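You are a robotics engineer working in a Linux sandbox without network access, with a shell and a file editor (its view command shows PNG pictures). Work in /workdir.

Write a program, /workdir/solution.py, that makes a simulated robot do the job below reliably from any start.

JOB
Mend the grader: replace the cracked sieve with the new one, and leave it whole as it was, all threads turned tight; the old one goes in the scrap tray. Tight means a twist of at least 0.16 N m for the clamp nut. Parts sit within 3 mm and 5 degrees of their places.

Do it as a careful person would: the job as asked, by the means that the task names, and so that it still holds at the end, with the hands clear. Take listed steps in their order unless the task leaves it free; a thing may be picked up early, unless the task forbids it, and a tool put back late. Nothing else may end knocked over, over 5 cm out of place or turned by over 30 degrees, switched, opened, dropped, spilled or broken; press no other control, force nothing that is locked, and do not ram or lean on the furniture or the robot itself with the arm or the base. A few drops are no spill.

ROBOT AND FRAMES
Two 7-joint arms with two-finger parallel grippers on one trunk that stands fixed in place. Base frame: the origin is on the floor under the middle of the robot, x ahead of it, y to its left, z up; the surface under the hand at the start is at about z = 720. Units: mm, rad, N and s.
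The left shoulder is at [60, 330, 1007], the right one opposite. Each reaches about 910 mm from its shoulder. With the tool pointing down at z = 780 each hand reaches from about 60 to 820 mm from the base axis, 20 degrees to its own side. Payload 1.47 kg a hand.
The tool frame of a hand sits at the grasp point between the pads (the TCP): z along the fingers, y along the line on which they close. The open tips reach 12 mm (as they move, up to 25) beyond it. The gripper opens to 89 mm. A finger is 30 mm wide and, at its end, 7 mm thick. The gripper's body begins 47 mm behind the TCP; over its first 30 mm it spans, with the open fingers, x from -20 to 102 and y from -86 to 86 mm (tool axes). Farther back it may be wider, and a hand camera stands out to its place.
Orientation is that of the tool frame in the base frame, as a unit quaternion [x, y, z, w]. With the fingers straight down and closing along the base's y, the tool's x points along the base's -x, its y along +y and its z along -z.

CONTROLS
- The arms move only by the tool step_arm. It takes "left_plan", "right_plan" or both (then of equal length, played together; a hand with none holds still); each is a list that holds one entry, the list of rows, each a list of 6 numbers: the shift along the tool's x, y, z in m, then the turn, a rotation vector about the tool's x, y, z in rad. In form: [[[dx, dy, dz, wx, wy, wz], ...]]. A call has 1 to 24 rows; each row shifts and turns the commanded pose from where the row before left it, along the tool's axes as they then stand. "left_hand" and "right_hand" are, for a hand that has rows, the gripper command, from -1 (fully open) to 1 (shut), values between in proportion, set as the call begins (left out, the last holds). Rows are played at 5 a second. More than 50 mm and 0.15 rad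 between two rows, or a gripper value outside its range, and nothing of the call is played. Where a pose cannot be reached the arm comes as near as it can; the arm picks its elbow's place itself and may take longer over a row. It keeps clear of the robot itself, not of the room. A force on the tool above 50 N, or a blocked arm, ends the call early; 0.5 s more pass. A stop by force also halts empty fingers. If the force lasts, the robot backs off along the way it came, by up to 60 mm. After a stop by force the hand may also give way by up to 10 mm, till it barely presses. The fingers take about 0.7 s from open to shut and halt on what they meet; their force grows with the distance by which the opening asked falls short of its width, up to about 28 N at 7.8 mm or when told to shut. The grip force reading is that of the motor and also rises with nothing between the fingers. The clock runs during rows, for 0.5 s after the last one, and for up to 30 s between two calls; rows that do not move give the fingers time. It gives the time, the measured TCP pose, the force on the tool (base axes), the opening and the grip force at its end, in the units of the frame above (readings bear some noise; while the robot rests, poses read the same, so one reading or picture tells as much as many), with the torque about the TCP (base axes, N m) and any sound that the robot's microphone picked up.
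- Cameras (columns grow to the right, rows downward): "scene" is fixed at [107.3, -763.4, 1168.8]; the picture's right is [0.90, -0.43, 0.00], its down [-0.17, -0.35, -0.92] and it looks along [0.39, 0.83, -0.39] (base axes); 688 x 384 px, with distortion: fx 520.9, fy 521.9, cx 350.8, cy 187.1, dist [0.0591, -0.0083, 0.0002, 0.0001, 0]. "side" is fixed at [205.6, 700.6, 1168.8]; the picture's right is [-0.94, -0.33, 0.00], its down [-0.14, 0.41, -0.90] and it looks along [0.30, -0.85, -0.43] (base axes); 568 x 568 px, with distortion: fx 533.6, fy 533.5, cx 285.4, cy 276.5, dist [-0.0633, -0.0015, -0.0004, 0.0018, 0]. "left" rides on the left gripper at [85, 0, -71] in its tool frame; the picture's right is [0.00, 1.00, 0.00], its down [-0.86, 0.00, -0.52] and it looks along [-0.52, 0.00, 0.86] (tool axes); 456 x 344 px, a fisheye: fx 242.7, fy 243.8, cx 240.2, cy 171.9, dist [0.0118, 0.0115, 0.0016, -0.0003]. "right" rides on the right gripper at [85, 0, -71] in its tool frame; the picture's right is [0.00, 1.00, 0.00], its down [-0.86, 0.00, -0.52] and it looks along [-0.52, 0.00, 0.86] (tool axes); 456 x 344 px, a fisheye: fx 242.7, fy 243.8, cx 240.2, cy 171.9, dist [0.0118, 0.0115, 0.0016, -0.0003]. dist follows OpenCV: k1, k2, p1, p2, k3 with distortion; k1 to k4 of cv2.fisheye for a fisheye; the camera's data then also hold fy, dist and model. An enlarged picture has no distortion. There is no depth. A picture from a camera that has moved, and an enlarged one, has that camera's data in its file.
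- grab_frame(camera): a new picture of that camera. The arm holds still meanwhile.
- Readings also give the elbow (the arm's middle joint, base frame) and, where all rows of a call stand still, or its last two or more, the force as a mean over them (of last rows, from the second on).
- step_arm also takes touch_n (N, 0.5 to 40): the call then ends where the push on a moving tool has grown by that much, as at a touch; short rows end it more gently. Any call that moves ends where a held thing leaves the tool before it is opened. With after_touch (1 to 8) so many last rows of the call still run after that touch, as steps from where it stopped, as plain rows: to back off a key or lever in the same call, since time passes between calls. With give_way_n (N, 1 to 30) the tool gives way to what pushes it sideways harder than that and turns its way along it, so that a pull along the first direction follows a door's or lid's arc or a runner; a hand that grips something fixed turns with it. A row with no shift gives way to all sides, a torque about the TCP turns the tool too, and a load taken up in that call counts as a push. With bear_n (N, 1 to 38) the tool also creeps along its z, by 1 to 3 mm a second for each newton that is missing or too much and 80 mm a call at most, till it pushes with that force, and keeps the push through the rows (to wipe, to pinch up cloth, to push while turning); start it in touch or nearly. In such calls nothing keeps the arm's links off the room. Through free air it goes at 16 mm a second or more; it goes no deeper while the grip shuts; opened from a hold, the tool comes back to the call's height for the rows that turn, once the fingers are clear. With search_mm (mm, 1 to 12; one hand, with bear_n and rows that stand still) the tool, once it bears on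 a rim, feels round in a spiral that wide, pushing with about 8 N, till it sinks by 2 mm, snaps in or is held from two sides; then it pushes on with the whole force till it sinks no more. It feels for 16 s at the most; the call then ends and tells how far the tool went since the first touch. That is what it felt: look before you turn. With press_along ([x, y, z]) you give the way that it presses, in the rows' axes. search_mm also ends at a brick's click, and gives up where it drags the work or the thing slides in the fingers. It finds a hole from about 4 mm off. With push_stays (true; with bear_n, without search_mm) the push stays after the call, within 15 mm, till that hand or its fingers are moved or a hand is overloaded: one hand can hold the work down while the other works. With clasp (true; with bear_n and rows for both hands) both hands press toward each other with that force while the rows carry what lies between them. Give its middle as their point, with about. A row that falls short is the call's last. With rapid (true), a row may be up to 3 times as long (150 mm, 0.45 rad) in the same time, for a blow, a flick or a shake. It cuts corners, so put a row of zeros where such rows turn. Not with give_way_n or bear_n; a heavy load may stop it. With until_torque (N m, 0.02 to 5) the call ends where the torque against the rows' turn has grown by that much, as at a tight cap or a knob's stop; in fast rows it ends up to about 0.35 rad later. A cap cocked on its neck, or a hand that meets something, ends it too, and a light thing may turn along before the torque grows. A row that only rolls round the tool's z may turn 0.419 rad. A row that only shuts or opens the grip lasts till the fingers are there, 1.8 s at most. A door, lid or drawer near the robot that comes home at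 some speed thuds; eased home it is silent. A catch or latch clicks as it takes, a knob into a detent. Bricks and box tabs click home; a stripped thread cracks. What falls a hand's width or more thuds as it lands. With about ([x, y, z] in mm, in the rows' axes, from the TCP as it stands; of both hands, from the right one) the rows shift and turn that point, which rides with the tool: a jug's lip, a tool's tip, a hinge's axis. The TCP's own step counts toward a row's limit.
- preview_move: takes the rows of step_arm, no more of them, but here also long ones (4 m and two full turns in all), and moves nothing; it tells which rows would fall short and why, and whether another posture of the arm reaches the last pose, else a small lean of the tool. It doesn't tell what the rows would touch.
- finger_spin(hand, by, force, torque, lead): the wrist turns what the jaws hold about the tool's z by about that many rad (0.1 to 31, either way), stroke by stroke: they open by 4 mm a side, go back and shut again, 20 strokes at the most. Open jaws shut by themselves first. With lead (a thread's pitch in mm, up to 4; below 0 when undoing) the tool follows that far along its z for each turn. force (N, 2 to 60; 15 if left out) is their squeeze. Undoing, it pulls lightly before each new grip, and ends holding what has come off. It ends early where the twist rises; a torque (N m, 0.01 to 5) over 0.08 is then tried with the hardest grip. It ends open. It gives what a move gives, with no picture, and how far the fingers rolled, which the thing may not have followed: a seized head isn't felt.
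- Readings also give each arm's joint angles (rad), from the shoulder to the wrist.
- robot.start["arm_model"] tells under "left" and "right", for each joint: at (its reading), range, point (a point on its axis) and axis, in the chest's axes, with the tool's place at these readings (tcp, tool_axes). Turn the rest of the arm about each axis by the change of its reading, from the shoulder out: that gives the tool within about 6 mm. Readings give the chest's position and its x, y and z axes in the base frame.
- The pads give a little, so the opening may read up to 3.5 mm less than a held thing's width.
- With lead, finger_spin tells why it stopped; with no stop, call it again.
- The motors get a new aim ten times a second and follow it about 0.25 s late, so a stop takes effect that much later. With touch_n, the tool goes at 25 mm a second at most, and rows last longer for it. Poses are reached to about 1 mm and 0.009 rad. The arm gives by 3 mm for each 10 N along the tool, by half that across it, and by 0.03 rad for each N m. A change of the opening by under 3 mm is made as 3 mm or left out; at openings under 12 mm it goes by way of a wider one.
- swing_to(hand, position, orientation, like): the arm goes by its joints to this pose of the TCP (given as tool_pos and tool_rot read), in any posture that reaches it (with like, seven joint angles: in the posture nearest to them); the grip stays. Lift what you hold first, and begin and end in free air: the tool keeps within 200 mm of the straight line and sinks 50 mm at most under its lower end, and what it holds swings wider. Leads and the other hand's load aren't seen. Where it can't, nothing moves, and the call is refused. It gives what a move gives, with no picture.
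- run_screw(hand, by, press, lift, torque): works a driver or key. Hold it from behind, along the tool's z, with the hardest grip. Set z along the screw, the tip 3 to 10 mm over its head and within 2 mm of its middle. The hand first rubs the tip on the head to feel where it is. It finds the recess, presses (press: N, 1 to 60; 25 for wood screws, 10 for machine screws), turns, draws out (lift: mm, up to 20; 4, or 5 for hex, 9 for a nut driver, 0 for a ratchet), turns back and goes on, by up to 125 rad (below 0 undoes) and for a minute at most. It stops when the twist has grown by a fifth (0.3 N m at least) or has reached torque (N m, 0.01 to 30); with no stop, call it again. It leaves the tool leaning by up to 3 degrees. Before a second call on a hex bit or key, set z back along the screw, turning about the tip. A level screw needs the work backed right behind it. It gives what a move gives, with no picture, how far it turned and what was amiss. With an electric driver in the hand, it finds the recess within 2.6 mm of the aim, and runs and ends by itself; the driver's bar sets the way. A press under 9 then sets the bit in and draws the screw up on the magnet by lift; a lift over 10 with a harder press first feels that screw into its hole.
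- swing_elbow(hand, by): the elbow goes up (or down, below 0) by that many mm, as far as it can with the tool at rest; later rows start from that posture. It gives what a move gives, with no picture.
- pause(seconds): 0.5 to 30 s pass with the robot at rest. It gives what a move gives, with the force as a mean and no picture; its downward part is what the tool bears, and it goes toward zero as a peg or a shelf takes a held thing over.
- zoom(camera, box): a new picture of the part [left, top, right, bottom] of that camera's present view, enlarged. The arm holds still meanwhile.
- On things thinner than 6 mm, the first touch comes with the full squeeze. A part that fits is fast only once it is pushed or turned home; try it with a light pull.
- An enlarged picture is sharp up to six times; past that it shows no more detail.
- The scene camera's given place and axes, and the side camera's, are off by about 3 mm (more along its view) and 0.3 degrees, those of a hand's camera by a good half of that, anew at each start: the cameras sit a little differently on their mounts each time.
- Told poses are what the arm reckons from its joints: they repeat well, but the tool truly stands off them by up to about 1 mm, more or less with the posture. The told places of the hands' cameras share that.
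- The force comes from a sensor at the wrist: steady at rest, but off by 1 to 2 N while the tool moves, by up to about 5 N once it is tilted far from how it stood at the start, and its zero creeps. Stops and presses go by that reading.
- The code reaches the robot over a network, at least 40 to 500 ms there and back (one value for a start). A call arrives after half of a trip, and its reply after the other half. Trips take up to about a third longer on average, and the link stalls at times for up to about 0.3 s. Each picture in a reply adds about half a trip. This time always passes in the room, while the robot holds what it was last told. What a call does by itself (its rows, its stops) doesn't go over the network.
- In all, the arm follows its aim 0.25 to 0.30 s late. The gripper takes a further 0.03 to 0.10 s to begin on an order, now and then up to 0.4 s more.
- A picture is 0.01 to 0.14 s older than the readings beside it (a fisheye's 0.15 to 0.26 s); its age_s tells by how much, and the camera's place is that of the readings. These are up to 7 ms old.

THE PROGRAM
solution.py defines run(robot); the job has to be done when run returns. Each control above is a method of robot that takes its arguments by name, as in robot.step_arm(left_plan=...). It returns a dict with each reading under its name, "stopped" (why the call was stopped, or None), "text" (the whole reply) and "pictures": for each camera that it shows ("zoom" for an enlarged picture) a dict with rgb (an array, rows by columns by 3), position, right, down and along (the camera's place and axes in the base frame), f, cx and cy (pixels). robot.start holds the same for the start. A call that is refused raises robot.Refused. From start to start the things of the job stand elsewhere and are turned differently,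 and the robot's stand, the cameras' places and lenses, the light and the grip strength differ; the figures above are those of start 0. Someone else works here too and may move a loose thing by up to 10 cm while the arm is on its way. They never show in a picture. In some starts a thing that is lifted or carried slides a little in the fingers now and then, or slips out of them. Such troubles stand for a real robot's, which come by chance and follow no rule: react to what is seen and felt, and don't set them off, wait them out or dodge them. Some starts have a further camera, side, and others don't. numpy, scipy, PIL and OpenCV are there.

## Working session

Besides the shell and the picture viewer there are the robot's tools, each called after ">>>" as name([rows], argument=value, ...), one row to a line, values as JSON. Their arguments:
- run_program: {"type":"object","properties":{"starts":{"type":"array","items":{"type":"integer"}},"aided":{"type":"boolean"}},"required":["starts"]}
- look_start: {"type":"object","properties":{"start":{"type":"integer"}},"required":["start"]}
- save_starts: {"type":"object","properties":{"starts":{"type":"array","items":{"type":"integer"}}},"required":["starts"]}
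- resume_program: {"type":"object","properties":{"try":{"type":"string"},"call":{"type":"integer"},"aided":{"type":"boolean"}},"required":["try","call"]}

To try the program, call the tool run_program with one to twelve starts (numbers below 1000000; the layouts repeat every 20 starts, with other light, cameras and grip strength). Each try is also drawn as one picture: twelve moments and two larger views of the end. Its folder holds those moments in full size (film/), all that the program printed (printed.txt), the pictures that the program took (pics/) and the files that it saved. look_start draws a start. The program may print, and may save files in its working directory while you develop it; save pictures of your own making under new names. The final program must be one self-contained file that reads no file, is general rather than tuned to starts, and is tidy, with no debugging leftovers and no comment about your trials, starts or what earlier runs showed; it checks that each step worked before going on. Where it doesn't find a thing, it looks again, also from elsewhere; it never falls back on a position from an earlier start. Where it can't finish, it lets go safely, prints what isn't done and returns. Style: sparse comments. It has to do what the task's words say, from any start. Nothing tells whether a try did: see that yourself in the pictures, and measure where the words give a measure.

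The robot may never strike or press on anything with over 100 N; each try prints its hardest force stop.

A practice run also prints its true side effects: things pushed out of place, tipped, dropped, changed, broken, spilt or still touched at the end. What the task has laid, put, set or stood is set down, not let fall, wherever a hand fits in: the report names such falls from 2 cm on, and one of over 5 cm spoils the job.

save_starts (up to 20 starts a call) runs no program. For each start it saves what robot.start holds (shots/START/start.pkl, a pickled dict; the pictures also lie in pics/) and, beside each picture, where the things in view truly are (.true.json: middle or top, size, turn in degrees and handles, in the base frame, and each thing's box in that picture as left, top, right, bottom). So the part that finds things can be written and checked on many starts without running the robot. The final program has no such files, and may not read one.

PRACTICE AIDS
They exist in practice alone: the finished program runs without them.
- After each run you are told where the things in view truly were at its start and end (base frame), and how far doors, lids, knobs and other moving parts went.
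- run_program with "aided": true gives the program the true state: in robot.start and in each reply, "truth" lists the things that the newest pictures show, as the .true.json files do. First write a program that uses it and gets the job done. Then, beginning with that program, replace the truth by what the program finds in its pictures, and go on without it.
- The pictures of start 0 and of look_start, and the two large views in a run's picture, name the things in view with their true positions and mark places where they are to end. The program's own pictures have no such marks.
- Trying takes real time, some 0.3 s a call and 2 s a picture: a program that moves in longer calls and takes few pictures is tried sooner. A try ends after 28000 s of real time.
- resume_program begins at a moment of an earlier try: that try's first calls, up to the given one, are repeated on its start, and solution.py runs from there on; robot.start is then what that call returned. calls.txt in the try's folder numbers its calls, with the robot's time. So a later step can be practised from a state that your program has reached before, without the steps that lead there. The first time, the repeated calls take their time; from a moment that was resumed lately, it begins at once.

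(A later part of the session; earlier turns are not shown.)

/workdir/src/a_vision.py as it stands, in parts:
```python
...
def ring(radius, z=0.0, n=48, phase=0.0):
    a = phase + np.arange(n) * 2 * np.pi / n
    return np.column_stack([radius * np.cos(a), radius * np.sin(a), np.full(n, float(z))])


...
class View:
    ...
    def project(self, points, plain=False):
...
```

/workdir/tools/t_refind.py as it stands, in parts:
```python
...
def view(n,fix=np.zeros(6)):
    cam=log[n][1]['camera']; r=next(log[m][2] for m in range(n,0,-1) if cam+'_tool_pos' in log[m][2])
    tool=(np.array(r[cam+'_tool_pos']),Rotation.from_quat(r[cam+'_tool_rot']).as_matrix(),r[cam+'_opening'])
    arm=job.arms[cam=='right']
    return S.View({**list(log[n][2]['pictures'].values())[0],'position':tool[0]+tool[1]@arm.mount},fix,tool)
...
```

```bash
cd /workdir; cat src/d_job.py
```

```text
# ---------------------------------------------------------------- the job

POST = 150
PITCH = 1.25
LEAD_IN = 4
FREE = POST - LEAD_IN
BODY = np.array([(x, y) for x in (-45, 0, 45) for y in (-88, 0, 88)] + [(x, y) for x in (80, 115) for y in (-35, 35)])
FINGERS = np.array([(x, y) for x in (-15, 0, 15) for y in (-46, 46)])


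class Part:
    """seat: its foot above the table when on the post; width and depth: where the fingers take it."""

    def __init__(self, name, shape, seat=0, width=0, depth=0):
        self.name, self.shape, self.seat, self.width, self.depth = name, shape, seat, width, depth
        self.pose = self.spot = self.grip = None
        self.on_post, self.yaw = False, None

    def around(self, margin):
        rim = ring(self.shape.radius + margin, 0, 12)
        return np.vstack([rim, rim + self.shape.height * UP]) + self.pose[:3]

    def note_grip(self, hand):
        self.grip = (self.pose[:3] - hand[:3]) @ axes_of(hand), axes_of(hand).T @ axes_of(self.pose)

    def carried_to(self, hand):
        self.pose = pose_of(hand[:3] + axes_of(hand) @ self.grip[0], axes_of(hand) @ self.grip[1])
        return self.pose

    def hand_for(self, place, yaw):
        """The hand's pose, at this yaw, that holds the part level at a place."""
        axes = rot(UP * (yaw + self.turn())) @ self.grip[1].T
        hand = pose_of(place[:3] - axes @ self.grip[0], axes)
        return np.array([*hand[:5], yaw])

    def turn(self):
        return pose_of(UP, self.grip[1])[5]

    def askew(self):
        """The turn that would bring it to the yaw that it is to have on the post."""
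        return wrap(self.yaw - self.pose[5], self.shape.period or 2 * np.pi)


class Job:
    def __init__(self, robot):
        self.robot = robot
        self.arms = [Arm(robot, "left"), Arm(robot, "right")]
        self.table, self.axis = 720.0, None
        self.nut = Part("clamp nut", NUT, 138.5, 40, 26.5)
        self.lid = Part("lid", LID, 110, 30, 36)
        self.red = Part("red sieve", RED, 89, 20, 31.5)
        self.old = Part("cracked sieve", YELLOW, 68, 20, 31.5)
        self.new = Part("new sieve", YELLOW, 68, 20, 33.5)
        self.tray = Part("scrap tray", TRAY)
        self.parts = [self.nut, self.lid, self.red, self.old, self.new]
        self.steps = [(self.nut, "table"), (self.lid, "table"), (self.red, "table"), (self.old, "tray"),
                      (self.new, "post"), (self.red, "post"), (self.lid, "post"), (self.nut, "post")]
        self.places = self.room = None
        self.nut_foot = self.nut.seat

    def mend(self):
        self.survey()
        for k, arm in enumerate(self.fitters()):
            self.calibrate(arm, touch=k == 0)
        while self.steps:
            self.shift(*self.steps[0])
            self.steps.pop(0)
        self.inspect()
        for arm in self.arms:
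            self.rest(arm)

    # ------------------------------------------------------------ getting about

    def rise(self, arm):
        if arm.aim[2] < self.table + POST + 42:
            arm.go(raised(arm.aim, self.table + POST + 50))

    def rest(self, arm):
        if not arm.resting:
            self.rise(arm)
            place = arm.shoulder[:2] + (270, 100 * arm.side)
            arm.go(level(place, self.table + 280, arm.yaw_at(place)))
            if arm.crooked() > 0.3:
                arm.straighten()
            arm.resting = True

    def travel(self, arm, goal):
        """Over the post's height to a pose, with the other arm out of the way."""
        for other in self.arms:
            if other is not arm:
                self.rest(other)
        if apart(arm.aim, goal) > 20 or abs(arm.aim[5] - goal[5]) > 0.3:
            self.rise(arm)
            if goal[2] < self.table + POST + 36:
                arm.go(raised(goal, self.table + POST + 50))
        arm.go(goal)

    def fitters(self):
        """The arms that reach the grader, the nearer one last."""
        return sorted((a for a in self.arms if a.distance(self.axis) < REACH), key=lambda a: -a.distance(self.axis))

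    def carrier(self, *places):
        arm = min(self.arms, key=lambda a: max(a.distance(p) for p in places))
        return arm if max(arm.distance(p) for p in places) < REACH else None

    def suits_post(self, arm, part, yaw, slack=0.0):
        """Whether the wrist, taking a part at this yaw, can give it the yaw that it is to have on the post."""
        if part.yaw is None:
            return True
        return WRIST[0] - slack < arm.wrist_for(self.axis, yaw + part.yaw - part.pose[5]) < WRIST[1] + slack

    def free_yaw(self, arm, part, place, for_post=False):
        """A yaw for the hand at a place that keeps its body off the stack and its fingers off other things."""
        room = self.clearance(part)

        def cells(points):
            return tuple(np.clip(np.rint((points - self.places[0, 0, :2]) / CELL).astype(int), 0, len(room) - 1).T)

        def cost(wrist):
            yaw = arm.yaw_at(place, wrist)
            body, fingers = (place[:2] + points @ (rot(UP * yaw) @ FLIP)[:2, :2].T for points in (BODY, FINGERS))
            unseen = (self.room[cells(body)] == 0) & (body[:, 0] > self.axis[0] + 40) & (apart(body, self.axis) > 100)
            total = abs(wrist - 0.9) + unseen.sum() + 1000 * (for_post and not self.suits_post(arm, part, yaw))
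            if apart(place, self.axis) > 20:
                total += 0.3 * np.maximum(0, 80 - apart(body, self.axis)).sum()
                if part is self.nut:
                    total += 0.5 * np.maximum(0, 1 - room[cells(fingers)]).sum()
            return total

        return arm.yaw_at(place, min(np.arange(*WRIST, 0.075), key=cost))

    # ------------------------------------------------------------ finding things

    def overview(self, place, height=290):
        """A wide picture round a place from the nearer arm."""
        arm = min(self.arms, key=lambda a: a.distance(place))
        place = place - (70, 0)
        place = arm.shoulder[:2] + (place - arm.shoulder[:2]) * min(1, 600 / arm.distance(place))
        wrist = arm.wrist_for(place, 0)
        self.travel(arm, level(place, self.table + height, arm.yaw_at(place, wrist if 0.45 < wrist < 2 else 0.45)))
        return arm.look()

    def fixed_views(self):
        return [View(self.robot.grab_frame(camera=name)["pictures"][name])
                for name in self.robot.start["pictures"] if name not in ("left", "right")]

    def find_axis(self, views):
        for place in ((500, 0), (500, 250), (500, -250), (650, 0), None):
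            axis, score = find_grader(views, self.table)
            if score > 0.6:
                return self.set_axis(axis)
            if place:
                views = [self.overview(np.array(place, float))] + self.fixed_views()
        raise Unfinished("the grader was not found")

    def set_axis(self, axis):
        self.axis = np.array(axis[:2])
        for part in self.parts:
            if part.on_post:
                part.pose = level(self.axis, self.table + part.seat, 0 if part.pose is None else part.pose[5])

    def survey(self):
        for part in self.parts[:4]:
            part.on_post = True
        self.find_axis([arm.lens for arm in self.arms]
                       + [View(p) for name, p in self.robot.start["pictures"].items() if name not in ("left", "right")])
        views = [self.overview(self.axis + (-40, side * 170)) for side in (1, -1)]
        self.places, self.room = bare_table(views, self.axis, self.table)
        self.find(self.tray, views)
        self.find(self.new, views[::-1])

    def levels(self, part):
        """The heights that a part's foot may have on the post."""
        if part is self.nut:
            return [self.table + np.clip(self.nut_foot, part.seat - 1, FREE), self.table + FREE]
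        return [self.table + part.seat]

    def spot_in(self, view, thing, near, span):
        """Look for a loose thing in a view. Gives its pose, or None."""
        others = [p for p in self.parts if p is not thing and p.pose is not None]
        avoid = [(p.pose, 60) for p in others if p.shape is thing.shape and not p.on_post]
        options = [(near, span, self.table, avoid + [(self.axis, 50 + thing.shape.radius)], self.column())]
        if thing.pose is not None and all(p.seat < thing.seat for p in others if p.on_post):
            options += [(self.axis, 20, z) for z in self.levels(thing) if apart(near, self.axis) < span]
        pose, score = max((seek(view, thing.shape, *option) for option in options), key=lambda found: found[1])
        return pose if score > 0.7 else None

    def found_at(self, thing, pose):
        if thing.shape.form is plain and thing.pose is not None:
            pose[5] = thing.pose[5]
        thing.pose, thing.on_post = pose, pose[2] > self.table + 20
        if thing.on_post and apart(pose, self.axis) > 5:
            self.set_axis(pose)

    def find(self, thing, views=()):
        """Find a loose thing: in the given views, round its last place, then all over the table."""
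        for view in views:
            pose = self.spot_in(view, thing, self.axis, 450)
            if pose is not None:
                return self.found_at(thing, pose)
        last = self.axis if thing.pose is None else thing.pose[:2]
        for offset, span in (((0, 0), 130), ((60, 0), 190), ((-40, 150), 450), ((-40, -150), 450),
                             ((100, 150), 450), ((100, -150), 450), ((0, 320), 450), ((0, -320), 450)):
            pose = self.spot_in(self.overview(last + offset, 240 if span < 200 else 290), thing, last, span)
            if pose is not None and apart(pose, last) > 15:
                # A second viewpoint tells it from something higher up that only looks like it.
                pose = self.spot_in(self.overview(pose[:2] + (35, 0), 215), thing, pose[:2], 15)
            if pose is not None:
                return self.found_at(thing, pose)
        raise Unfinished(f"the {thing.name} was not found")

    def plan_spots(self):
        """Places for the parts that have yet to come off, the largest first."""
        waiting = [part for part in (self.lid, self.red, self.nut) if (part, "table") in self.steps]
        for part in waiting:
            part.spot = None
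        for part in waiting:
            part.spot = self.free_spot(part, self.fitters())

    def clearance(self, part):
        """How far each place on the table is from anything but this part."""
        room = np.minimum(self.room, apart(self.places, self.axis) - 74)
        for other in self.parts + [self.tray]:
            for place in (other.spot, None if other.on_post else other.pose):
                if other is not part and place is not None:
                    room = np.minimum(room, apart(self.places, place) - min(other.shape.radius, 90) - 4)
        return room

    def free_spot(self, part, arms, every=False):
        """A bare place on the table that one of the arms reaches, or every one of them."""
        room = self.clearance(part)
        need = max(part.shape.radius, 45)
        distances = [arm.distance(self.places) for arm in arms]
        distance = np.max(distances, 0) if every else np.min(distances, 0)
        worth = (np.minimum(room, need + 16) - 0.03 * apart(self.places, self.axis)
                 - 0.1 * np.clip(self.places[..., 0] - self.axis[0], 0, 120) - 0.2 * np.maximum(0, distance - 590))
        worth[(room < need - 2) | (distance > REACH - 10)] = -np.inf
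        if not np.isfinite(worth.max()):
            raise Unfinished(f"there is no room to set the {part.name} down")
        return self.places.reshape(-1, 3)[worth.argmax(), :2]

    # ------------------------------------------------------------ measuring

    def column(self):
        return [(COLUMN, level(self.axis, self.table))]

    def base_points(self):
        return level(self.axis, self.table)[:3] + ring(80, 0, 24)

    def sight_post(self, view, blockers=()):
        """Bring the post's place up to date by the base plate."""
        def attempt(place):
            start = level(place, self.table)
            return fit(view, BASE, start, [5, 5, 0, 0, 0, 0], [(COLUMN, start), *blockers], (5, 2.5, 1.5))

        pose, share = attempt(self.axis)
        if share <= 0.5:
            starts = self.axis + np.vstack([ring(7, 0, 6), ring(14, 0, 12)])[:, :2]
            pose, share = attempt(max(map(attempt, starts), key=lambda found: found[1])[0])
        if share > 0.5:
            self.set_axis(pose)
        return share > 0.5

    def calibrate(self, arm, touch):
        """Views from all round the stack give its axis and the camera's true mount; a touch gives the table."""
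        for _ in range(3):
            views = []
            for wrist in (4.9, 2.8, 0.9):
                self.travel(arm, level(self.axis, self.table + POST + 45, arm.yaw_at(self.axis, wrist)))
                views.append(arm.look(np.vstack([self.base_points(), self.lid.around(12)])))
            found = [seek(view, NUT, self.axis, 30, self.nut.pose[2]) for view in views]
            nut = max(found, key=lambda f: f[1])[0]
            self.set_axis(np.median([f[0] for f in found], 0))
            self.nut.pose[5] = nut[5]
            fix, poses, share = self.fit_stack(views, 3 if touch else 0.1)
            if share > 0.45:
                break
            self.find_axis([self.overview(self.axis)] + self.fixed_views())
        else:
            raise Unfinished("the grader could not be measured")
        self.table = poses[0][2]
        self.set_axis(poses[0])
        if touch:
            top = self.nut.pose[2] + 20 + fingertip(0)
            arm.go(level(self.axis, top + 8, arm.aim[5]))
            arm.set_opening(0)
            if not arm.feel(top - 6, 1.0, 2) and abs(arm.pose()[2] - top) < 5:
                self.table += arm.pose()[2] - top
            arm.go(raised(arm.aim, top + 15))
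            arm.set_opening(89)
            self.set_axis(self.axis)
            fix, poses, share = self.fit_stack(views, 0.1)
            self.set_axis(poses[0])
        arm.fix = fix

    def fit_stack(self, views, rise):
        nut = [(NUT, self.nut.pose)]
        return fit_mount(views, [(BASE, level(self.axis, self.table), 0.05, self.column()),
                                 (LID, self.lid.pose, 0.5, nut), (NUT, self.nut.pose, 0.05, ())], rise)

    def sight(self, arm, part):
        """Measure a part at rest under the hand. Gives how far it is from where it was believed to be."""
        before = part.pose.copy()
        points = part.around(12)
        view = arm.look(np.vstack([points, self.base_points()]) if part.on_post else points)
        if part.on_post:
            if not self.sight_post(view):
                self.find_axis([self.overview(self.axis)] + self.fixed_views())
                return np.inf
            guess = part.pose.copy()
        else:
            guess = seek(view, part.shape, before, 14, before[2])[0]
        if part is self.nut:
            guess[5] = seek(view, NUT, guess, 2, guess[2])[0][5]
< truncated lines 317-358 >
...t_go()
                    self.find(part)
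                    astray = False
                if goal == "table" and not part.on_post or goal == "tray" and self.in_tray(part):
                    return
                if goal == "table":
                    self.plan_spots()
                arm = self.carrier(part.pose, {"table": part.spot, "tray": self.tray.pose, "post": self.axis}[goal])
                if arm is None:
                    self.hand_over(part)
                    continue
                self.take(arm, part, goal == "post")
                if goal == "table":
                    self.park(arm, part)
                elif goal == "tray":
                    self.scrap(arm, part)
                elif self.mount(arm, part):
                    return
            except Lost as why:
                print(f"Looking again: {why}.")
                astray = True
        raise Unfinished(f"the {part.name} could not be brought to the {goal}")

    def in_tray(self, part):
        offset = (part.pose - self.tray.pose)[:3] @ axes_of(self.tray.pose)
        return np.abs(offset[:2]).max() < 25 and offset[2] < 9 and lean_of(part.pose) < 0.1

    def hand_over(self, part):
        arm = self.carrier(part.pose)
        if arm is None:
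            raise Unfinished(f"the {part.name} is out of reach")
        part.spot = self.free_spot(part, self.arms, every=True)
        self.take(arm, part, False)
        self.park(arm, part)

    def take(self, arm, part, for_post):
        opening = part.width + 28
        if arm.crooked() > 0.9:
            self.rest(arm)
        for _ in range(5):
            yaw = self.free_yaw(arm, part, part.pose, for_post)
            top = self.table + POST if part.on_post else part.pose[2] + part.shape.height
            self.travel(arm, level(part.pose, max(top + 38, part.pose[2] + 65), yaw))
            if abs(arm.read("opening") - opening) > 4:
                arm.set_opening(opening)
            if self.sight(arm, part) < 6 and (not for_post or self.suits_post(arm, part, yaw, 0.1)):
                break
        else:
            raise Lost(f"the {part.name} would not keep its place")
        if part.on_post and part.yaw is None and part is not self.nut:
            part.yaw = part.pose[5]
            if part is self.old:
                self.new.yaw = part.yaw
        lean = part.pose[3:5] if lean_of(part.pose) > 0.04 and not part.on_post else (0, 0)
        hand = np.array([*part.pose[:3] + part.depth * axes_of([0, 0, 0, *lean, 0])[:, 2], *lean, yaw])
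        if part.on_post:
            hand[:3] = *self.axis, max(self.table + part.seat + part.depth, self.table + POST - PALM + 0.6)
        arm.go(raised(hand, arm.aim[2]))
        if not (arm.feel(hand[2] + 7, 5, 4) and arm.feel(hand[2])):
            if arm.aim[2] > hand[2] + 4.5:
                raise Lost(f"the fingers met something above the {part.name}")
            arm.go(raised(arm.aim, arm.aim[2] + 0.8))
        if self.sight(arm, part) > 3:
            raise Lost(f"the {part.name} has moved")
        if not -4 < arm.set_opening(0) - part.width < 3:
            arm.set_opening(opening)
            raise Lost(f"the fingers did not get the {part.name}")
        part.note_grip(arm.pose())
        arm.held = part
        if part.on_post:
            if part is self.nut:
                self.unscrew(arm)
            clear = arm.aim[2] + POST - part.seat + 8
            if not (arm.feel(arm.aim[2] + 7, 1.5, 5) and arm.feel(clear, 5, 6)):
                raise Lost(f"the {part.name} sticks on the post")
        part.on_post = False

    def release(self, arm, part, pose):
        """Let go of a part that should now rest at a pose, draw back and see where it is."""
        arm.held, part.pose, part.spot = None, pose, None
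        arm.set_opening(part.width + 20)
        arm.go(raised(arm.aim, max(arm.aim[2] + 35, self.table + POST + 40 if part.on_post else 0)))
        self.sight(arm, part)

    def set_down(self, arm, part, place, floor, slack):
        """Lower a part till it stands at the floor's height and let go. False if it meets something else."""
        hand = part.hand_for(level(place, floor), arm.aim[5])
        arm.go(raised(hand, arm.aim[2]))
        touched = not (arm.feel(hand[2] + slack + 6, 5, 4) and arm.feel(hand[2] - 8))
        if touched and abs(arm.aim[2] - hand[2]) < slack:
            self.release(arm, part, level(place, floor, part.carried_to(arm.pose())[5]))
            return True
        arm.go(raised(arm.aim, hand[2] + 50))
        return False

    def park(self, arm, part):
        for attempt in range(5):
            if part.spot is None or arm.distance(part.spot) > REACH:
                part.spot = self.free_spot(part, [arm])
            spot = part.spot
            self.travel(arm, part.hand_for(level(spot, self.table + 45), self.free_yaw(arm, part, spot)))
            _, clear = self.sight_held(arm, part)
            if self.set_down(arm, part, spot, self.table, 4 if clear and attempt < 2 else 14):
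                return
            self.room = np.minimum(self.room, np.maximum(0, apart(self.places, spot) - 20))
            part.spot = None
        raise Unfinished(f"the {part.name} could not be set down")

    def scrap(self, arm, part):
        tray = self.tray
        for _ in range(4):
            self.travel(arm, part.hand_for(level(tray.pose, self.table + 175), self.free_yaw(arm, part, tray.pose)))
            held = [(part.shape, part.carried_to(arm.pose()))]
            pose, score = seek(arm.look(), TRAY, tray.pose, 130, self.table, blockers=held)
            if score < 0.6 or arm.distance(pose) > REACH:
                break
            tray.pose = pose
            self.travel(arm, part.hand_for(level(pose, self.table + 50), self.free_yaw(arm, part, pose)))
            view, clear = self.sight_held(arm, part, [tray.around(5)])
            pose, share = fit(view, TRAY, pose, [5, 5, 0, 0, 0, 0.1], [(part.shape, part.pose)], (7, 3, 1.5))
            if share > 0.4:
                tray.pose = pose
                if self.set_down(arm, part, pose, self.table + 4, 4 if clear else 14):
                    return
        self.park(arm, part)
        self.find(tray)

    def mount(self, arm, part):
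        """Thread a held part on the post and seat it. False if it has to be done over."""
        if not self.thread_on(arm, part):
            self.park(arm, part)
            return False
        part.on_post = True
        home = level(self.axis, self.table + part.seat)
        if part is self.nut:
            tight = self.screw_on(arm)
            self.release(arm, part, home)
            return tight
        self.seat(arm, part)
        for _ in range(2 if part.shape.holes else 0):
            self.sight_held(arm, part)
            if not 0.035 < abs(part.askew()) < 0.3:
                break
            arm.go(arm.aim + level((0, 0), 8, part.askew()))
            self.seat(arm, part)
        home[5] = part.carried_to(arm.pose())[5]
        self.release(arm, part, home)
        return abs(part.pose[2] - home[2]) < 2.5 and abs(part.askew()) < 0.08

    def thread_on(self, arm, part):
        """Bring the post's tip into the bore of a held part."""
        entry = LEAD_IN - 1.5 if part is self.nut else 9
        for attempt in range(4):
            wrist = 0.9 if part.yaw is None else arm.wrist_for(self.axis, part.yaw - part.turn())
            if not self.line_up(arm, part, wrist):
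                return False
            hand = part.hand_for(level(self.axis, self.table + POST), arm.aim[5])
            arm.go(raised(hand, hand[2] + 4))
            arm.tare()
            arm.feel(hand[2] - entry - 4)
            if attempt and arm.aim[2] > hand[2] - entry:
                arm.step([[0] * 6] * 3, bear_n=5, search_mm=3)
                arm.aim = arm.pose()
            if arm.aim[2] < hand[2] - entry:
                return True
            arm.go(raised(arm.aim, hand[2] + 12))
        return False

    def line_up(self, arm, part, wrist):
        """Hover over the post till one picture shows both the part and the base as expected."""
        for _ in range(5):
            if arm.distance(self.axis) > REACH + 15:
                return False
            yaw = arm.yaw_at(self.axis, wrist)
            hand = part.hand_for(level(self.axis, self.table + POST + 14), yaw)
            self.travel(arm, hand)
            view, clear = self.sight_held(arm, part, [self.base_points()])
            if not clear or lean_of(pose_of(UP, part.grip[1])) > 0.15:
                return False
            if not self.sight_post(view, [(part.shape, part.pose)]):
                self.find_axis([arm.look()] + self.fixed_views())
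                continue
            if part.yaw is not None:
                yaw += wrap(part.yaw - part.turn() - yaw, part.shape.period or 2 * np.pi)
                wrist += arm.side * (yaw - arm.yaw_at(self.axis, wrist))
                if not WRIST[0] - 0.25 < wrist < WRIST[1] + 0.25:
                    return False
            better = part.hand_for(level(self.axis, self.table + POST + 14), yaw)
            if np.linalg.norm(better[:3] - hand[:3]) < 2.5 and np.linalg.norm(better[3:] - hand[3:]) < 0.04:
                if abs(better[5] - hand[5]) > 0.01:
                    arm.go(better)
                return True
        return False

    def seat(self, arm, part):
        """Down the post till the part rests or the palm nears the post's tip, yielding sideways where it catches."""
        hand = part.hand_for(level(self.axis, self.table + part.seat), arm.aim[5])
        lowest = max(hand[2] - 3, self.table + POST - PALM + 1)
        for nudge in np.tile(ring(0.7, 0, 4)[:, :2], (2, 1)):
            near = arm.aim[2] < hand[2] + 12 or arm.feel(hand[2] + 10, 5, 4)
            if near and (arm.feel(lowest) or arm.aim[2] < hand[2] + 2.5):
                return
            push = (arm.read("wrist_force") - arm.idle)[:2]
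            shift = 0.3 * push + 0.5 * unit(push) if np.linalg.norm(push) > 0.9 else nudge
            arm.follow([arm.aim + level(np.clip(shift, -2, 2), 2)] * 2)
        raise Lost(f"the {part.name} does not go down the post")

    # ------------------------------------------------------------ the thread

    def regrip(self, arm, roll):
        """Open, roll the wrist to this angle and take the nut again."""
        arm.held = None
        arm.set_opening(self.nut.width + 14)
        arm.twist(-arm.side * (roll - arm.roll()))
        arm.aim[2] = arm.pose()[2]
        arm.go(level(self.axis, self.table + np.clip(self.nut_foot, self.nut.seat, FREE) + self.nut.depth, arm.aim[5]))
        arm.tare()
        if not -4 < arm.set_opening(0) - self.nut.width < 3:
            raise Lost("the fingers did not get the clamp nut")
        arm.held = self.nut

    def press(self, arm, depth):
        """Bearing down keeps the grader from turning on the table."""
        arm.follow([raised(arm.aim, arm.aim[2] - depth)] * 2)

    def wind(self, arm, angle, *pace, **options):
        """Turn the nut, keeping count of its height on the thread."""
        self.nut_foot -= arm.twist(angle, *pace, **options) * PITCH / (2 * np.pi)

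    def unscrew(self, arm):
        """Long strokes stop short of the thread's end, because a freed nut can jam if it is turned on."""
        def to_go():
            return (FREE - self.nut_foot) * 2 * np.pi / PITCH - 0.45

        self.nut_foot = FREE if self.nut.pose[2] > self.table + FREE - 0.5 else max(self.nut_foot, self.nut.seat - 1)
        for stroke in range(20):
            if to_go() < 0.2:
                break
            self.regrip(arm, -2.45 * arm.side)
            angle = min(to_go(), 4.8)
            if stroke == 0 and angle > 1:
                self.press(arm, 5)
                self.wind(arm, -0.9, 0, 0.1)
                self.press(arm, -5)
                angle -= 0.9
            self.wind(arm, -angle, PITCH, until_torque=0.2)
        if not any(self.lifts_off(arm) for _ in range(12)):
            raise Unfinished("the clamp nut does not come off")

    def lifts_off(self, arm):
        """A short turn and a light pull. If the thread still holds, the hand feels the grader's weight."""
        self.regrip(arm, -2.0 - 0.45 * arm.side)
        self.wind(arm, -0.9, PITCH, 0.1, until_torque=0.15)
        self.nut.pose = level(self.axis, self.table + FREE)
        self.nut.note_grip(arm.pose())
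        self.press(arm, -4)
        if arm.weigh() < 2.5:
            return True
        self.press(arm, 4)
        return False

    def screw_on(self, arm):
        """Run the nut down and tighten it. False if it does not come to bear on the lid."""
        self.nut_foot = FREE
        for _ in range(14):
            self.regrip(arm, 2.45 * arm.side)
            self.wind(arm, 4.8, PITCH / 2, 0.3, until_torque=0.1)
            if arm.reply["stopped"] and self.nut_foot < self.nut.seat + 2.5:
                break
        else:
            return False
        self.nut_foot = self.nut.seat - 0.5
        for _ in range(3):
            for angle, torque in ((1.1, 0.3), (0.25, 0.4), (0.25, 0.4)):
                self.tighten(arm, angle, torque)
            if self.tighten(arm, 0.25, 0.25) < 0.17:
                return True
        raise Unfinished("the clamp nut does not hold the twist")

    def tighten(self, arm, angle, torque):
        self.regrip(arm, 0.6 * arm.side)
        self.press(arm, 7)
        return arm.twist(angle, stride=0.05, until_torque=torque)

    # ------------------------------------------------------------ ending

    def inspect(self):
        """The cracked sieve has to be in the tray still."""
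        self.steps = [(self.old, "tray")]
        view = self.overview(self.tray.pose[:2])
        for thing in (self.tray, self.old):
            pose = self.spot_in(view, thing, thing.pose[:2], 30)
            if pose is None:
                self.find(thing)
            else:
                self.found_at(thing, pose)
        self.shift(*self.steps[0])
        self.steps = []

    def let_go(self):
        """Set down whatever is held, on the post if it is there, and draw the hands up."""
        for arm in self.arms:
            part = arm.held
            if part and arm.read("opening") > part.width - 8 and not part.on_post:
                with suppress(Unfinished, Lost):
                    self.park(arm, part)
            if arm.held:
                arm.held = None
                if arm.read("opening") > part.width - 8:
                    arm.feel(self.table + part.depth - 8, 3, 3)
                arm.set_opening(part.width + 20)
            self.rise(arm)


def run(robot):
    job = Job(robot)
    try:
        job.mend()
        print("The grader is mended.")
    except (Unfinished, Lost, robot.Refused) as why:
        print(f"Stopped: {why}.")
        print("Not done: " + ", ".join(f"{part.name} to the {goal}" for part, goal in job.steps))
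        with suppress(Unfinished, Lost, robot.Refused):
            job.let_go()
```

```bash
cd /workdir; sed -n 300,365p src/d_job.py; cat src/z_dev.py; cat tools/t_refind.py; ls runs
```

```text
        return fit_mount(views, [(BASE, level(self.axis, self.table), 0.05, self.column()),
                                 (LID, self.lid.pose, 0.5, nut), (NUT, self.nut.pose, 0.05, ())], rise)

    def sight(self, arm, part):
        """Measure a part at rest under the hand. Gives how far it is from where it was believed to be."""
        before = part.pose.copy()
        points = part.around(12)
        view = arm.look(np.vstack([points, self.base_points()]) if part.on_post else points)
        if part.on_post:
            if not self.sight_post(view):
                self.find_axis([self.overview(self.axis)] + self.fixed_views())
                return np.inf
            guess = part.pose.copy()
        else:
            guess = seek(view, part.shape, before, 14, before[2])[0]
        if part is self.nut:
            guess[5] = seek(view, NUT, guess, 2, guess[2])[0][5]
            heights = self.levels(part) if part.on_post else [guess[2]]
            pose, share = max((fit(view, NUT, raised(guess, z), [3, 3, 0.1, 0, 0, 0.2]) for z in heights),
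                              key=lambda found: found[1])
        else:
            guess[3:] = before[3:]
            pose, share = best_fit(view, part.shape, guess, [3, 3, 1, 0.02, 0.02, 0])
        if share < 0.45:
            raise Lost(f"the {part.name} is not where it was")
        if part.shape.holes:
            yaw, match = hole_yaw(view, part.shape, pose)
            pose[5] = yaw if match > 0.4 else pose[5]
        part.pose = pose
        return apart(pose, before)

    def sight_held(self, arm, part, also=()):
        """Measure how a part sits in the fingers. Gives the view, and whether that was clear."""
        hand = arm.pose()
        guess = part.carried_to(hand)
        view = arm.look(np.vstack([part.around(8), *also]))
        if part is self.nut:
            starts = [guess + level((0, 0), drop, turn) for drop in (0, -6) for turn in (0, -0.35, 0.35)]
            pose, share = max((fit(view, NUT, start, [2, 2, 2, 0.02, 0.02, 0.2]) for start in starts),
                              key=lambda found: found[1])
        else:
            pose, share = best_fit(view, part.shape, guess, [3, 3, 3, 0.06, 0.06, 0])
        if share > 0.4:
            if part.shape.holes:
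                yaw, match = hole_yaw(view, part.shape, pose)
                pose[5] = yaw if match > 0.4 else pose[5]
            part.pose = pose
            part.note_grip(hand)
        return view, share > 0.4

    # ------------------------------------------------------------ handling

    def shift(self, part, goal):
        """Bring a part to the table, the tray or the post, finding it again whenever it gets away."""
        astray = False
        for _ in range(12):
            try:
                if astray:
                    self.let_go()
                    self.find(part)
                    astray = False
                if goal == "table" and not part.on_post or goal == "tray" and self.in_tray(part):
                    return
                if goal == "table":
                    self.plan_spots()
                arm = self.carrier(part.pose, {"table": part.spot, "tray": self.tray.pose, "post": self.axis}[goal])


# ================================================================ practice harness
import json, pickle, traceback, os, sys, time
np.set_printoptions(precision=2, suppress=True, linewidth=200)
REPLAY = None


def _pack(reply):
    out = {k: v for k, v in reply.items() if k != "pictures"}
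    out["pictures"] = list(reply.get("pictures", {}))
    return out


def load_log(folder):
    import glob
    log = json.load(open(folder + "/log.json"))
    files = sorted(glob.glob(folder + "/pics/*.png"), key=lambda f: int(os.path.basename(f).split("_")[0]))
    first = [f for f in files if os.path.basename(f).startswith("000_")]
    files = files[len(first):]

    def load(path):
        d = json.load(open(path[:-4] + ".json"))
        d = {k: np.array(v, float) if isinstance(v, list) else v for k, v in d.items()}
        d["rgb"] = cv2.imread(path)[:, :, ::-1].copy()
        d["file"] = path
        return d
    for k, (name, kw, reply) in enumerate(log):
        reply["pictures"] = {c: load(f"{folder}/pics/000_{c}.png" if k == 0 else files.pop(0)) for c in reply["pictures"]}
    return log


class Spy:
    def __init__(self, robot, replay=None):
        self.robot, self.Refused, self.log, self.n, self.t = robot, robot.Refused, [], 0, 0
        self.queue = []
        self.start = robot.start
        if not replay and int(round(self.start["left_tool_pos"][0] * 10)) % 2:
            self.start = {**self.start, "pictures": {k: v for k, v in self.start["pictures"].items() if k != "side"}}
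        if replay:
            log = load_log(replay[0])
            self.start, self.queue = log[0][2], log[1:replay[1] + 1]
        self.log.append(("start", {}, _pack(self.start)))

    def __getattr__(self, name):
        def call(**kw):
            self.n += 1
            if self.queue:
                was, _, reply = self.queue.pop(0)
                assert was == name, (self.n, was, name)
            else:
                reply = getattr(self.robot, name)(**kw)
            self.log.append((name, kw, _pack(reply)))
            self.t = reply.get("t", self.t)
            if name == "step_arm":
                h = "left" if "left_plan" in kw else "right"
                extra = [l for l in reply["text"].split("\n") if not l.startswith(("left_", "right_", "chest", "t:", "left joints allow", "stops so far", "right joints allow")) and "changed by as much" not in l]
                opts = {k: v for k, v in kw.items() if "plan" not in k}
                if VERBOSE or extra:
                    print(f"   #{self.n} t{self.t} {h[0]} {len(kw[h + '_plan'][0])}r {opts} p{reply[h + '_tool_pos']} F{reply[h + '_wrist_force']} T{reply[h + '_wrist_torque'][2]} o{reply[h + '_opening']} j{reply[h + '_joint angles'][6]} {'STOP' if reply['stopped'] else ''} {extra or ''}")
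            elif name == "swing_to":
                print(f"   #{self.n} swing {kw['hand']} {reply[kw['hand'] + '_joint angles']}")
            elif False:
                print(f"   #{self.n} truth", [(t["name"].replace(" sieve", "").replace("grader ", ""), *[int(c) for c in t["centre"][:2]], int(t["foot_top_z"][0]), int(t["yaw"]), t["tilt"]) for t in reply["truth"] if "centre" in t and t["name"] in ("new sieve", "cracked sieve", "red sieve", "grader lid", "clamp nut", "grader base", "scrap tray")])
            return reply
        return call


VERBOSE = True
_depth = []
_print = print
_out = []


def print(*a):
    line = " ".join(str(x) for x in a)
    if REPLAY:
        return _print(line)
    with open("log.txt", "a") as f:
        f.write(line + "\n")
    if not line.startswith((" ", "==")):
        _print(line)


_names = {id(v): k for k, v in list(globals().items()) if isinstance(v, Shape)}
_p = lambda p: f"[{p[0]:.2f} {p[1]:.2f} {p[2]:.2f} | {np.degrees(p[3]):.1f} {np.degrees(p[4]):.1f} {np.degrees(p[5]):.1f}]"


def _watch(name, text):
    inner = globals()[name]

    def outer(*a, **k):
        _depth.append(0)
        r = inner(*a, **k)
        _depth.pop()
        if not _depth:
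            print(f" #{SPY.n} {name}", text(a, r))
        return r
    globals()[name] = outer


_watch("best_fit", lambda a, r: f"{_names[id(a[1])]} {_p(a[2])} -> {_p(r[0])} share {r[1]:.2f}")
_watch("fit", lambda a, r: f"{_names[id(a[1])]} {_p(a[2])} -> {_p(r[0])} share {r[1]:.2f}")
_watch("seek", lambda a, r: f"{_names[id(a[1])]} span {a[3]} -> {_p(r[0])} score {r[1]:.2f}")
_watch("hole_yaw", lambda a, r: f"{np.degrees(r[0]):.1f} match {r[1]:.2f}")
_watch("find_grader", lambda a, r: f"{r[0]} {r[1]:.2f}")
_watch("fit_mount", lambda a, r: f"fix {r[0][:3]} {r[0][3:] * 1000} {[_p(p) for p in r[1]]} share {r[2]:.2f}")
for _n in ("calibrate", "take", "park", "scrap", "mount", "seat", "unscrew", "lifts_off", "screw_on", "tighten", "find", "hand_over", "let_go", "inspect"):
    def _wrap(inner, n=_n):
        def outer(self, *a, **k):
            print(f"== #{SPY.n} t{SPY.t} {n}", [getattr(x, "name", x) for x in a if not isinstance(x, list)])
            return inner(self, *a, **k)
        return outer
    setattr(Job, _n, _wrap(getattr(Job, _n)))
_run = run


def run(robot):
    global SPY
    SPY = Spy(robot, REPLAY)
    try:
        _run(SPY)
    except Exception:
        print(traceback.format_exc())
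    finally:
        if getattr(robot, "offline", False) is not True:
            with open("log.json", "w") as f:
                json.dump(SPY.log, f, default=lambda o: np.asarray(o).tolist())
import sys,time; sys.path.insert(0,'/workdir/tools')
import soldev as S, numpy as np
from scipy.spatial.transform import Rotation
S.REPLAY=True
class X: n=0
S.SPY=X
log=S.load_log('runs/025_start25')
class R: start=log[0][2]
job=S.Job(R); job.table=718.6
for p in job.parts[:4]: p.on_post=True
job.set_axis([606.75,-101.36]); job.new.pose=S.level((586,-285),718.6); job.nut.on_post=False
def view(n,fix=np.zeros(6)):
    cam=log[n][1]['camera']; r=next(log[m][2] for m in range(n,0,-1) if cam+'_tool_pos' in log[m][2])
    tool=(np.array(r[cam+'_tool_pos']),Rotation.from_quat(r[cam+'_tool_rot']).as_matrix(),r[cam+'_opening'])
    arm=job.arms[cam=='right']
    return S.View({**list(log[n][2]['pictures'].values())[0],'position':tool[0]+tool[1]@arm.mount},fix,tool)
fix=np.array([.25,-1.14,-1.79,-.002,.0014,.0008])
job.nut_foot=146
for n,span in ((115,130),(117,190),(120,450)):
    t=time.time(); print(n,job.spot_in(view(n,fix*(n<120)),job.nut,job.axis,span),time.time()-t)
for n,a in ((123,(606.75,-101.36)),(135,(620,-106))):
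    job.set_axis(a); t=time.time(); print(job.sight_post(view(n,fix)),job.axis,time.time()-t)
002_start0
003_start0
004_start0
005_start0
006_start0
007_start0
008_start0
009_start0
010_start0
011_start0
012_start0
013_start0
014_start0
015_start0
016_start0
017_start1
018_start0
018_start19
018_start3
018_start5
019_start5
020_start5
021_start10
021_start11
021_start2
021_start4
021_start6
021_start7
021_start8
021_start9
022_start4
023_start10
023_start11
023_start12
023_start13
023_start14
023_start15
023_start16
023_start17
023_start18
023_start4
023_start7
024_start7
025_start20
025_start21
025_start22
025_start23
025_start25
025_start26
025_start28
025_start29
025_start31
025_start37
025_start39
025_start51
026_start25
027_start25
028_start25
```

```bash
cd /workdir; python tools/build.py dev; cp solution.py tools/soldev.py; python tools/t_refind.py; ls runs/025_start25/pics | head -80; cat tools/build.py; cat tools/brief.py; cat tools/tight.py; cat tools/tr.py
```

```text
 #0 seek NUT span 130 -> [622.75 -171.36 718.60 | 0.0 0.0 25.8] score 0.28
 #0 seek NUT span 20 -> [616.75 -113.36 864.60 | 0.0 0.0 25.8] score 0.90
 #0 seek NUT span 20 -> [616.75 -113.36 864.60 | 0.0 0.0 25.8] score 0.90
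115 [ 616.75 -113.36  864.6     0.      0.      0.45] 0.3453829288482666
 #0 seek NUT span 190 -> [740.75 -143.36 718.60 | 0.0 0.0 0.0] score 0.80
 #0 seek NUT span 20 -> [616.75 -113.36 864.60 | 0.0 0.0 25.8] score 0.96
 #0 seek NUT span 20 -> [616.75 -113.36 864.60 | 0.0 0.0 25.8] score 0.96
117 [ 616.75 -113.36  864.6     0.      0.      0.45] 0.5585207939147949
 #0 seek NUT span 450 -> [831.75 -134.36 718.60 | 0.0 0.0 51.6] score 0.70
 #0 seek NUT span 20 -> [618.75 -117.36 864.60 | 0.0 0.0 25.8] score 0.39
 #0 seek NUT span 20 -> [618.75 -117.36 864.60 | 0.0 0.0 25.8] score 0.39
120 [ 831.75 -134.36  718.6     0.      0.      0.9 ] 1.1849486827850342
 #0 fit BASE [606.75 -101.36 718.60 | 0.0 0.0 0.0] -> [609.12 -102.32 718.60 | 0.0 -0.0 -0.0] share 0.28
 #0 fit BASE [613.75 -101.36 718.60 | 0.0 0.0 0.0] -> [616.56 -104.38 718.60 | 0.0 0.0 0.0] share 0.23
 #0 fit BASE [610.25 -95.30 718.60 | 0.0 0.0 0.0] -> [614.81 -95.79 718.60 | -0.0 0.0 -0.0] share 0.30
 #0 fit BASE [603.25 -95.30 718.60 | 0.0 0.0 0.0] -> [602.03 -93.27 718.60 | -0.0 -0.0 -0.0] share 0.34
 #0 fit BASE [599.75 -101.36 718.60 | 0.0 0.0 0.0] -> [599.22 -100.71 718.60 | -0.0 0.0 -0.0] share 0.32
 #0 fit BASE [603.25 -107.42 718.60 | 0.0 0.0 0.0] -> [602.15 -112.03 718.60 | -0.0 -0.0 -0.0] share 0.39
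 #0 fit BASE [610.25 -107.42 718.60 | 0.0 0.0 0.0] -> [615.78 -112.81 718.60 | -0.0 0.0 -0.0] share 0.51
 #0 fit BASE [620.75 -101.36 718.60 | 0.0 0.0 0.0] -> [623.35 -105.60 718.60 | 0.0 -0.0 0.0] share 0.26
 #0 fit BASE [618.87 -94.36 718.60 | 0.0 0.0 0.0] -> [623.47 -94.48 718.60 | -0.0 0.0 -0.0] share 0.26
 #0 fit BASE [613.75 -89.24 718.60 | 0.0 0.0 0.0] -> [615.99 -90.92 718.60 | -0.0 0.0 0.0] share 0.21
 #0 fit BASE [606.75 -87.36 718.60 | 0.0 0.0 0.0] -> [605.02 -87.62 718.60 | -0.0 0.0 -0.0] share 0.24
 #0 fit BASE [599.75 -89.24 718.60 | 0.0 0.0 0.0] -> [601.96 -93.02 718.60 | -0.0 -0.0 0.0] share 0.47
 #0 fit BASE [594.63 -94.36 718.60 | 0.0 0.0 0.0] -> [599.06 -93.67 718.60 | 0.0 0.0 -0.0] share 0.34
 #0 fit BASE [592.75 -101.36 718.60 | 0.0 0.0 0.0] -> [595.41 -102.55 718.60 | -0.0 -0.0 0.0] share 0.27
 #0 fit BASE [594.63 -108.36 718.60 | 0.0 0.0 0.0] -> [593.32 -110.25 718.60 | 0.0 -0.0 0.0] share 0.29
 #0 fit BASE [599.75 -113.48 718.60 | 0.0 0.0 0.0] -> [597.80 -113.86 718.60 | 0.0 0.0 -0.0] share 0.32
 #0 fit BASE [606.75 -115.36 718.60 | 0.0 0.0 0.0] -> [616.74 -114.96 718.60 | 0.0 0.0 -0.0] share 1.00
 #0 fit BASE [613.75 -113.48 718.60 | 0.0 0.0 0.0] -> [616.73 -114.97 718.60 | 0.0 0.0 -0.0] share 1.00
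 #0 fit BASE [618.87 -108.36 718.60 | 0.0 0.0 0.0] -> [616.72 -114.97 718.60 | 0.0 0.0 0.0] share 0.97
 #0 fit BASE [616.74 -114.96 718.60 | 0.0 0.0 0.0] -> [616.73 -114.96 718.60 | 0.0 0.0 0.0] share 1.00
True [ 616.73 -114.96] 0.8829593658447266
 #0 fit BASE [620.00 -106.00 718.60 | 0.0 0.0 0.0] -> [617.50 -113.84 718.60 | 0.0 0.0 -0.0] share 0.20
 #0 fit BASE [627.00 -106.00 718.60 | 0.0 0.0 0.0] -> [630.59 -110.87 718.60 | 0.0 0.0 -0.0] share 0.22
 #0 fit BASE [623.50 -99.94 718.60 | 0.0 0.0 0.0] -> [627.61 -101.59 718.60 | 0.0 0.0 0.0] share 0.28
 #0 fit BASE [616.50 -99.94 718.60 | 0.0 0.0 0.0] -> [622.43 -99.68 718.60 | -0.0 -0.0 -0.0] share 0.29
 #0 fit BASE [613.00 -106.00 718.60 | 0.0 0.0 0.0] -> [616.99 -111.05 718.60 | 0.0 -0.0 0.0] share 0.35
 #0 fit BASE [616.50 -112.06 718.60 | 0.0 0.0 0.0] -> [616.62 -115.87 718.60 | -0.0 -0.0 0.0] share 0.98
 #0 fit BASE [623.50 -112.06 718.60 | 0.0 0.0 0.0] -> [616.61 -115.88 718.60 | -0.0 -0.0 -0.0] share 0.94
 #0 fit BASE [634.00 -106.00 718.60 | 0.0 0.0 0.0] -> [633.33 -110.72 718.60 | 0.0 0.0 -0.0] share 0.21
 #0 fit BASE [632.12 -99.00 718.60 | 0.0 0.0 0.0] -> [634.46 -101.43 718.60 | 0.0 -0.0 -0.0] share 0.28
 #0 fit BASE [627.00 -93.88 718.60 | 0.0 0.0 0.0] -> [628.67 -95.86 718.60 | 0.0 -0.0 0.0] share 0.40
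 #0 fit BASE [620.00 -92.00 718.60 | 0.0 0.0 0.0] -> [623.76 -94.71 718.60 | 0.0 0.0 0.0] share 0.26
 #0 fit BASE [613.00 -93.88 718.60 | 0.0 0.0 0.0] -> [617.27 -93.71 718.60 | -0.0 0.0 0.0] share 0.20
 #0 fit BASE [607.88 -99.00 718.60 | 0.0 0.0 0.0] -> [608.64 -98.18 718.60 | 0.0 0.0 0.0] share 0.33
 #0 fit BASE [606.00 -106.00 718.60 | 0.0 0.0 0.0] -> [608.43 -110.65 718.60 | -0.0 -0.0 -0.0] share 0.30
 #0 fit BASE [607.88 -113.00 718.60 | 0.0 0.0 0.0] -> [616.79 -115.83 718.60 | -0.0 0.0 -0.0] share 0.53
 #0 fit BASE [613.00 -118.12 718.60 | 0.0 0.0 0.0] -> [616.60 -115.88 718.60 | -0.0 -0.0 -0.0] share 0.97
 #0 fit BASE [620.00 -120.00 718.60 | 0.0 0.0 0.0] -> [616.61 -115.88 718.60 | -0.0 -0.0 0.0] share 0.95
 #0 fit BASE [627.00 -118.12 718.60 | 0.0 0.0 0.0] -> [632.27 -118.56 718.60 | 0.0 -0.0 -0.0] share 0.30
 #0 fit BASE [632.12 -113.00 718.60 | 0.0 0.0 0.0] -> [632.27 -115.69 718.60 | 0.0 -0.0 -0.0] share 0.25
 #0 fit BASE [616.62 -115.87 718.60 | 0.0 0.0 0.0] -> [616.60 -115.89 718.60 | -0.0 -0.0 -0.0] share 0.99
True [ 616.6  -115.89] 1.3162834644317627
000_left.json
000_left.png
000_right.json
000_right.png
000_scene.json
000_scene.png
000_side.json
000_side.png
005_left.json
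005_left.png
010_right.json
010_right.png
014_zoom.json
014_zoom.png
017_zoom.json
017_zoom.png
019_zoom.json
019_zoom.png
030_zoom.json
030_zoom.png
035_zoom.json
035_zoom.png
144_right.json
144_right.png
146_right.json
146_right.png
150_left.json
150_left.png
153_zoom.json
153_zoom.png
157_right.json
157_right.png
158_scene.json
158_scene.png
162_left.json
162_left.png
163_scene.json
163_scene.png
166_zoom.json
166_zoom.png
169_right.json
169_right.png
170_scene.json
170_scene.png
173_left.json
173_left.png
174_scene.json
174_scene.png
177_zoom.json
177_zoom.png
179_zoom.json
179_zoom.png
184_zoom.json
184_zoom.png
189_right.json
189_right.png
191_right.json
191_right.png
195_left.json
195_left.png
198_right.json
198_right.png
201_left.json
201_left.png
205_right.json
205_right.png
208_zoom.json
208_zoom.png
214_right.json
214_right.png
216_right.json
216_right.png
219_left.json
219_left.png
222_right.json
222_right.png
226_left.json
226_left.png
229_right.json
229_right.png
import glob,sys
src=''.join(open(f).read() for f in sorted(glob.glob('/workdir/src/[a-y]_*.py')))
open('/workdir/tools/sol.py','w').write(src)
if len(sys.argv)>1:
    open('/workdir/solution.py','w').write(src+(open('/workdir/src/z_dev.py').read() if sys.argv[1]=='dev' else ''))
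import sys,re,os
for d in sys.argv[1:]:
    f=d+'/log.txt' if os.path.exists(d+'/log.txt') else d+'/printed.txt'
    L=open(f).read().split('\n'); print('#####',d)
    steps=[]; low=[]
    for l in L:
        if l.startswith('=='):
            m=re.match(r"== #(\d+) t([\d.]+) (\w+) \[(.*)\]",l); a=m[4].replace("'",'').replace(' sieve','').replace('clamp ','').replace('left','L').replace('right','R').replace(', True','').replace(', False','').replace(', ','.')
            steps.append(f"{m[3]}({a})@{m[1]}")
        elif l.startswith(' #'):
            m=re.search(r"(share|score|match) ([\d.]+)",l)
            if m and float(m[2])<{'share':0.66,'score':0.8,'match':0.55}[m[1]]: low.append(l[:170])
        elif l.startswith('   #'):
            if ('[\'' in l or '["' in l) and 'truth' not in l and 'torque grew' not in l: low.append(l[:330])
        elif l.strip(): low.append(l[:200])
    print(' '.join(steps)); print('\n'.join(low))
import sys,json,numpy as np
for d in sys.argv[1:]:
    log=json.load(open(d+'/log.json')); out=[]; yaw=None; rows=[]
    def nut(r):
        for t in r.get('truth') or []:
            if t['name']=='clamp nut' and 'yaw' in t: return t['yaw'],t['foot_top_z'][0]
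    for n,(name,kw,r) in enumerate(log):
        if 'until_torque' in kw and (kw['until_torque']>0.1 or r['stopped']):
            h='left' if 'left_plan' in kw else 'right'; p=log[n-1][2]
            a,b=nut(p),nut(r)
            dy=f"{((a[0]-b[0]+180)%360-180):.1f}" if a and b else '?'
            out.append(f"{kw['until_torque']}{'S' if r['stopped'] else '-'} j{abs(np.degrees(r[h+'_joint angles'][6]-p[h+'_joint angles'][6])):.0f} n{dy} T0{p[h+'_wrist_torque'][2]:+.2f}")
    print(d[-11:],' | '.join(out), b[1] if b else '')
import sys,json
# true poses over time
for d in sys.argv[1:]:
    log=json.load(open(d+'/log.json')); last={}
    print('###',d)
    for n,(name,kw,r) in enumerate(log):
        out=[]
        for t in r.get('truth',[]) or []:
            if 'centre' in t and t['name'] in ("new sieve","cracked sieve","red sieve","grader lid","clamp nut","grader base","scrap tray"):
                v=(*[round(c) for c in t['centre'][:2]],round(t['foot_top_z'][0]),round(t['yaw']),t['tilt'])
                if last.get(t['name'])!=v:
                    out.append(f"{t['name'].replace(' sieve','').replace('grader ','').replace('clamp ','').replace('scrap ','')}{v}".replace(' ','')); last[t['name']]=v
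        if out: print(n,*out)
```

```bash
cd /workdir; cat >> tools/t_refind.py <<'EOF'
import cv2
ims=[]
for n,p in ((117,(740.75,-143.36,718.6)),(120,(831.75,-134.36,718.6))):
    v=view(n,fix*(n<120)); im=np.ascontiguousarray(v.picture['rgb'][:,:,::-1]); im=cv2.resize(im,None,fx=2,fy=2)
    for z in (4,19):
        for q in v.project(S.ring(20,z,24)+p): cv2.circle(im,(int(q[0]*2),int(q[1]*2)),1,(0,0,255),-1)
    ims.append(im)
cv2.imwrite('view/a.png',np.hstack(ims))
EOF
python tools/t_refind.py >/dev/null
```

```text
(no output)
```

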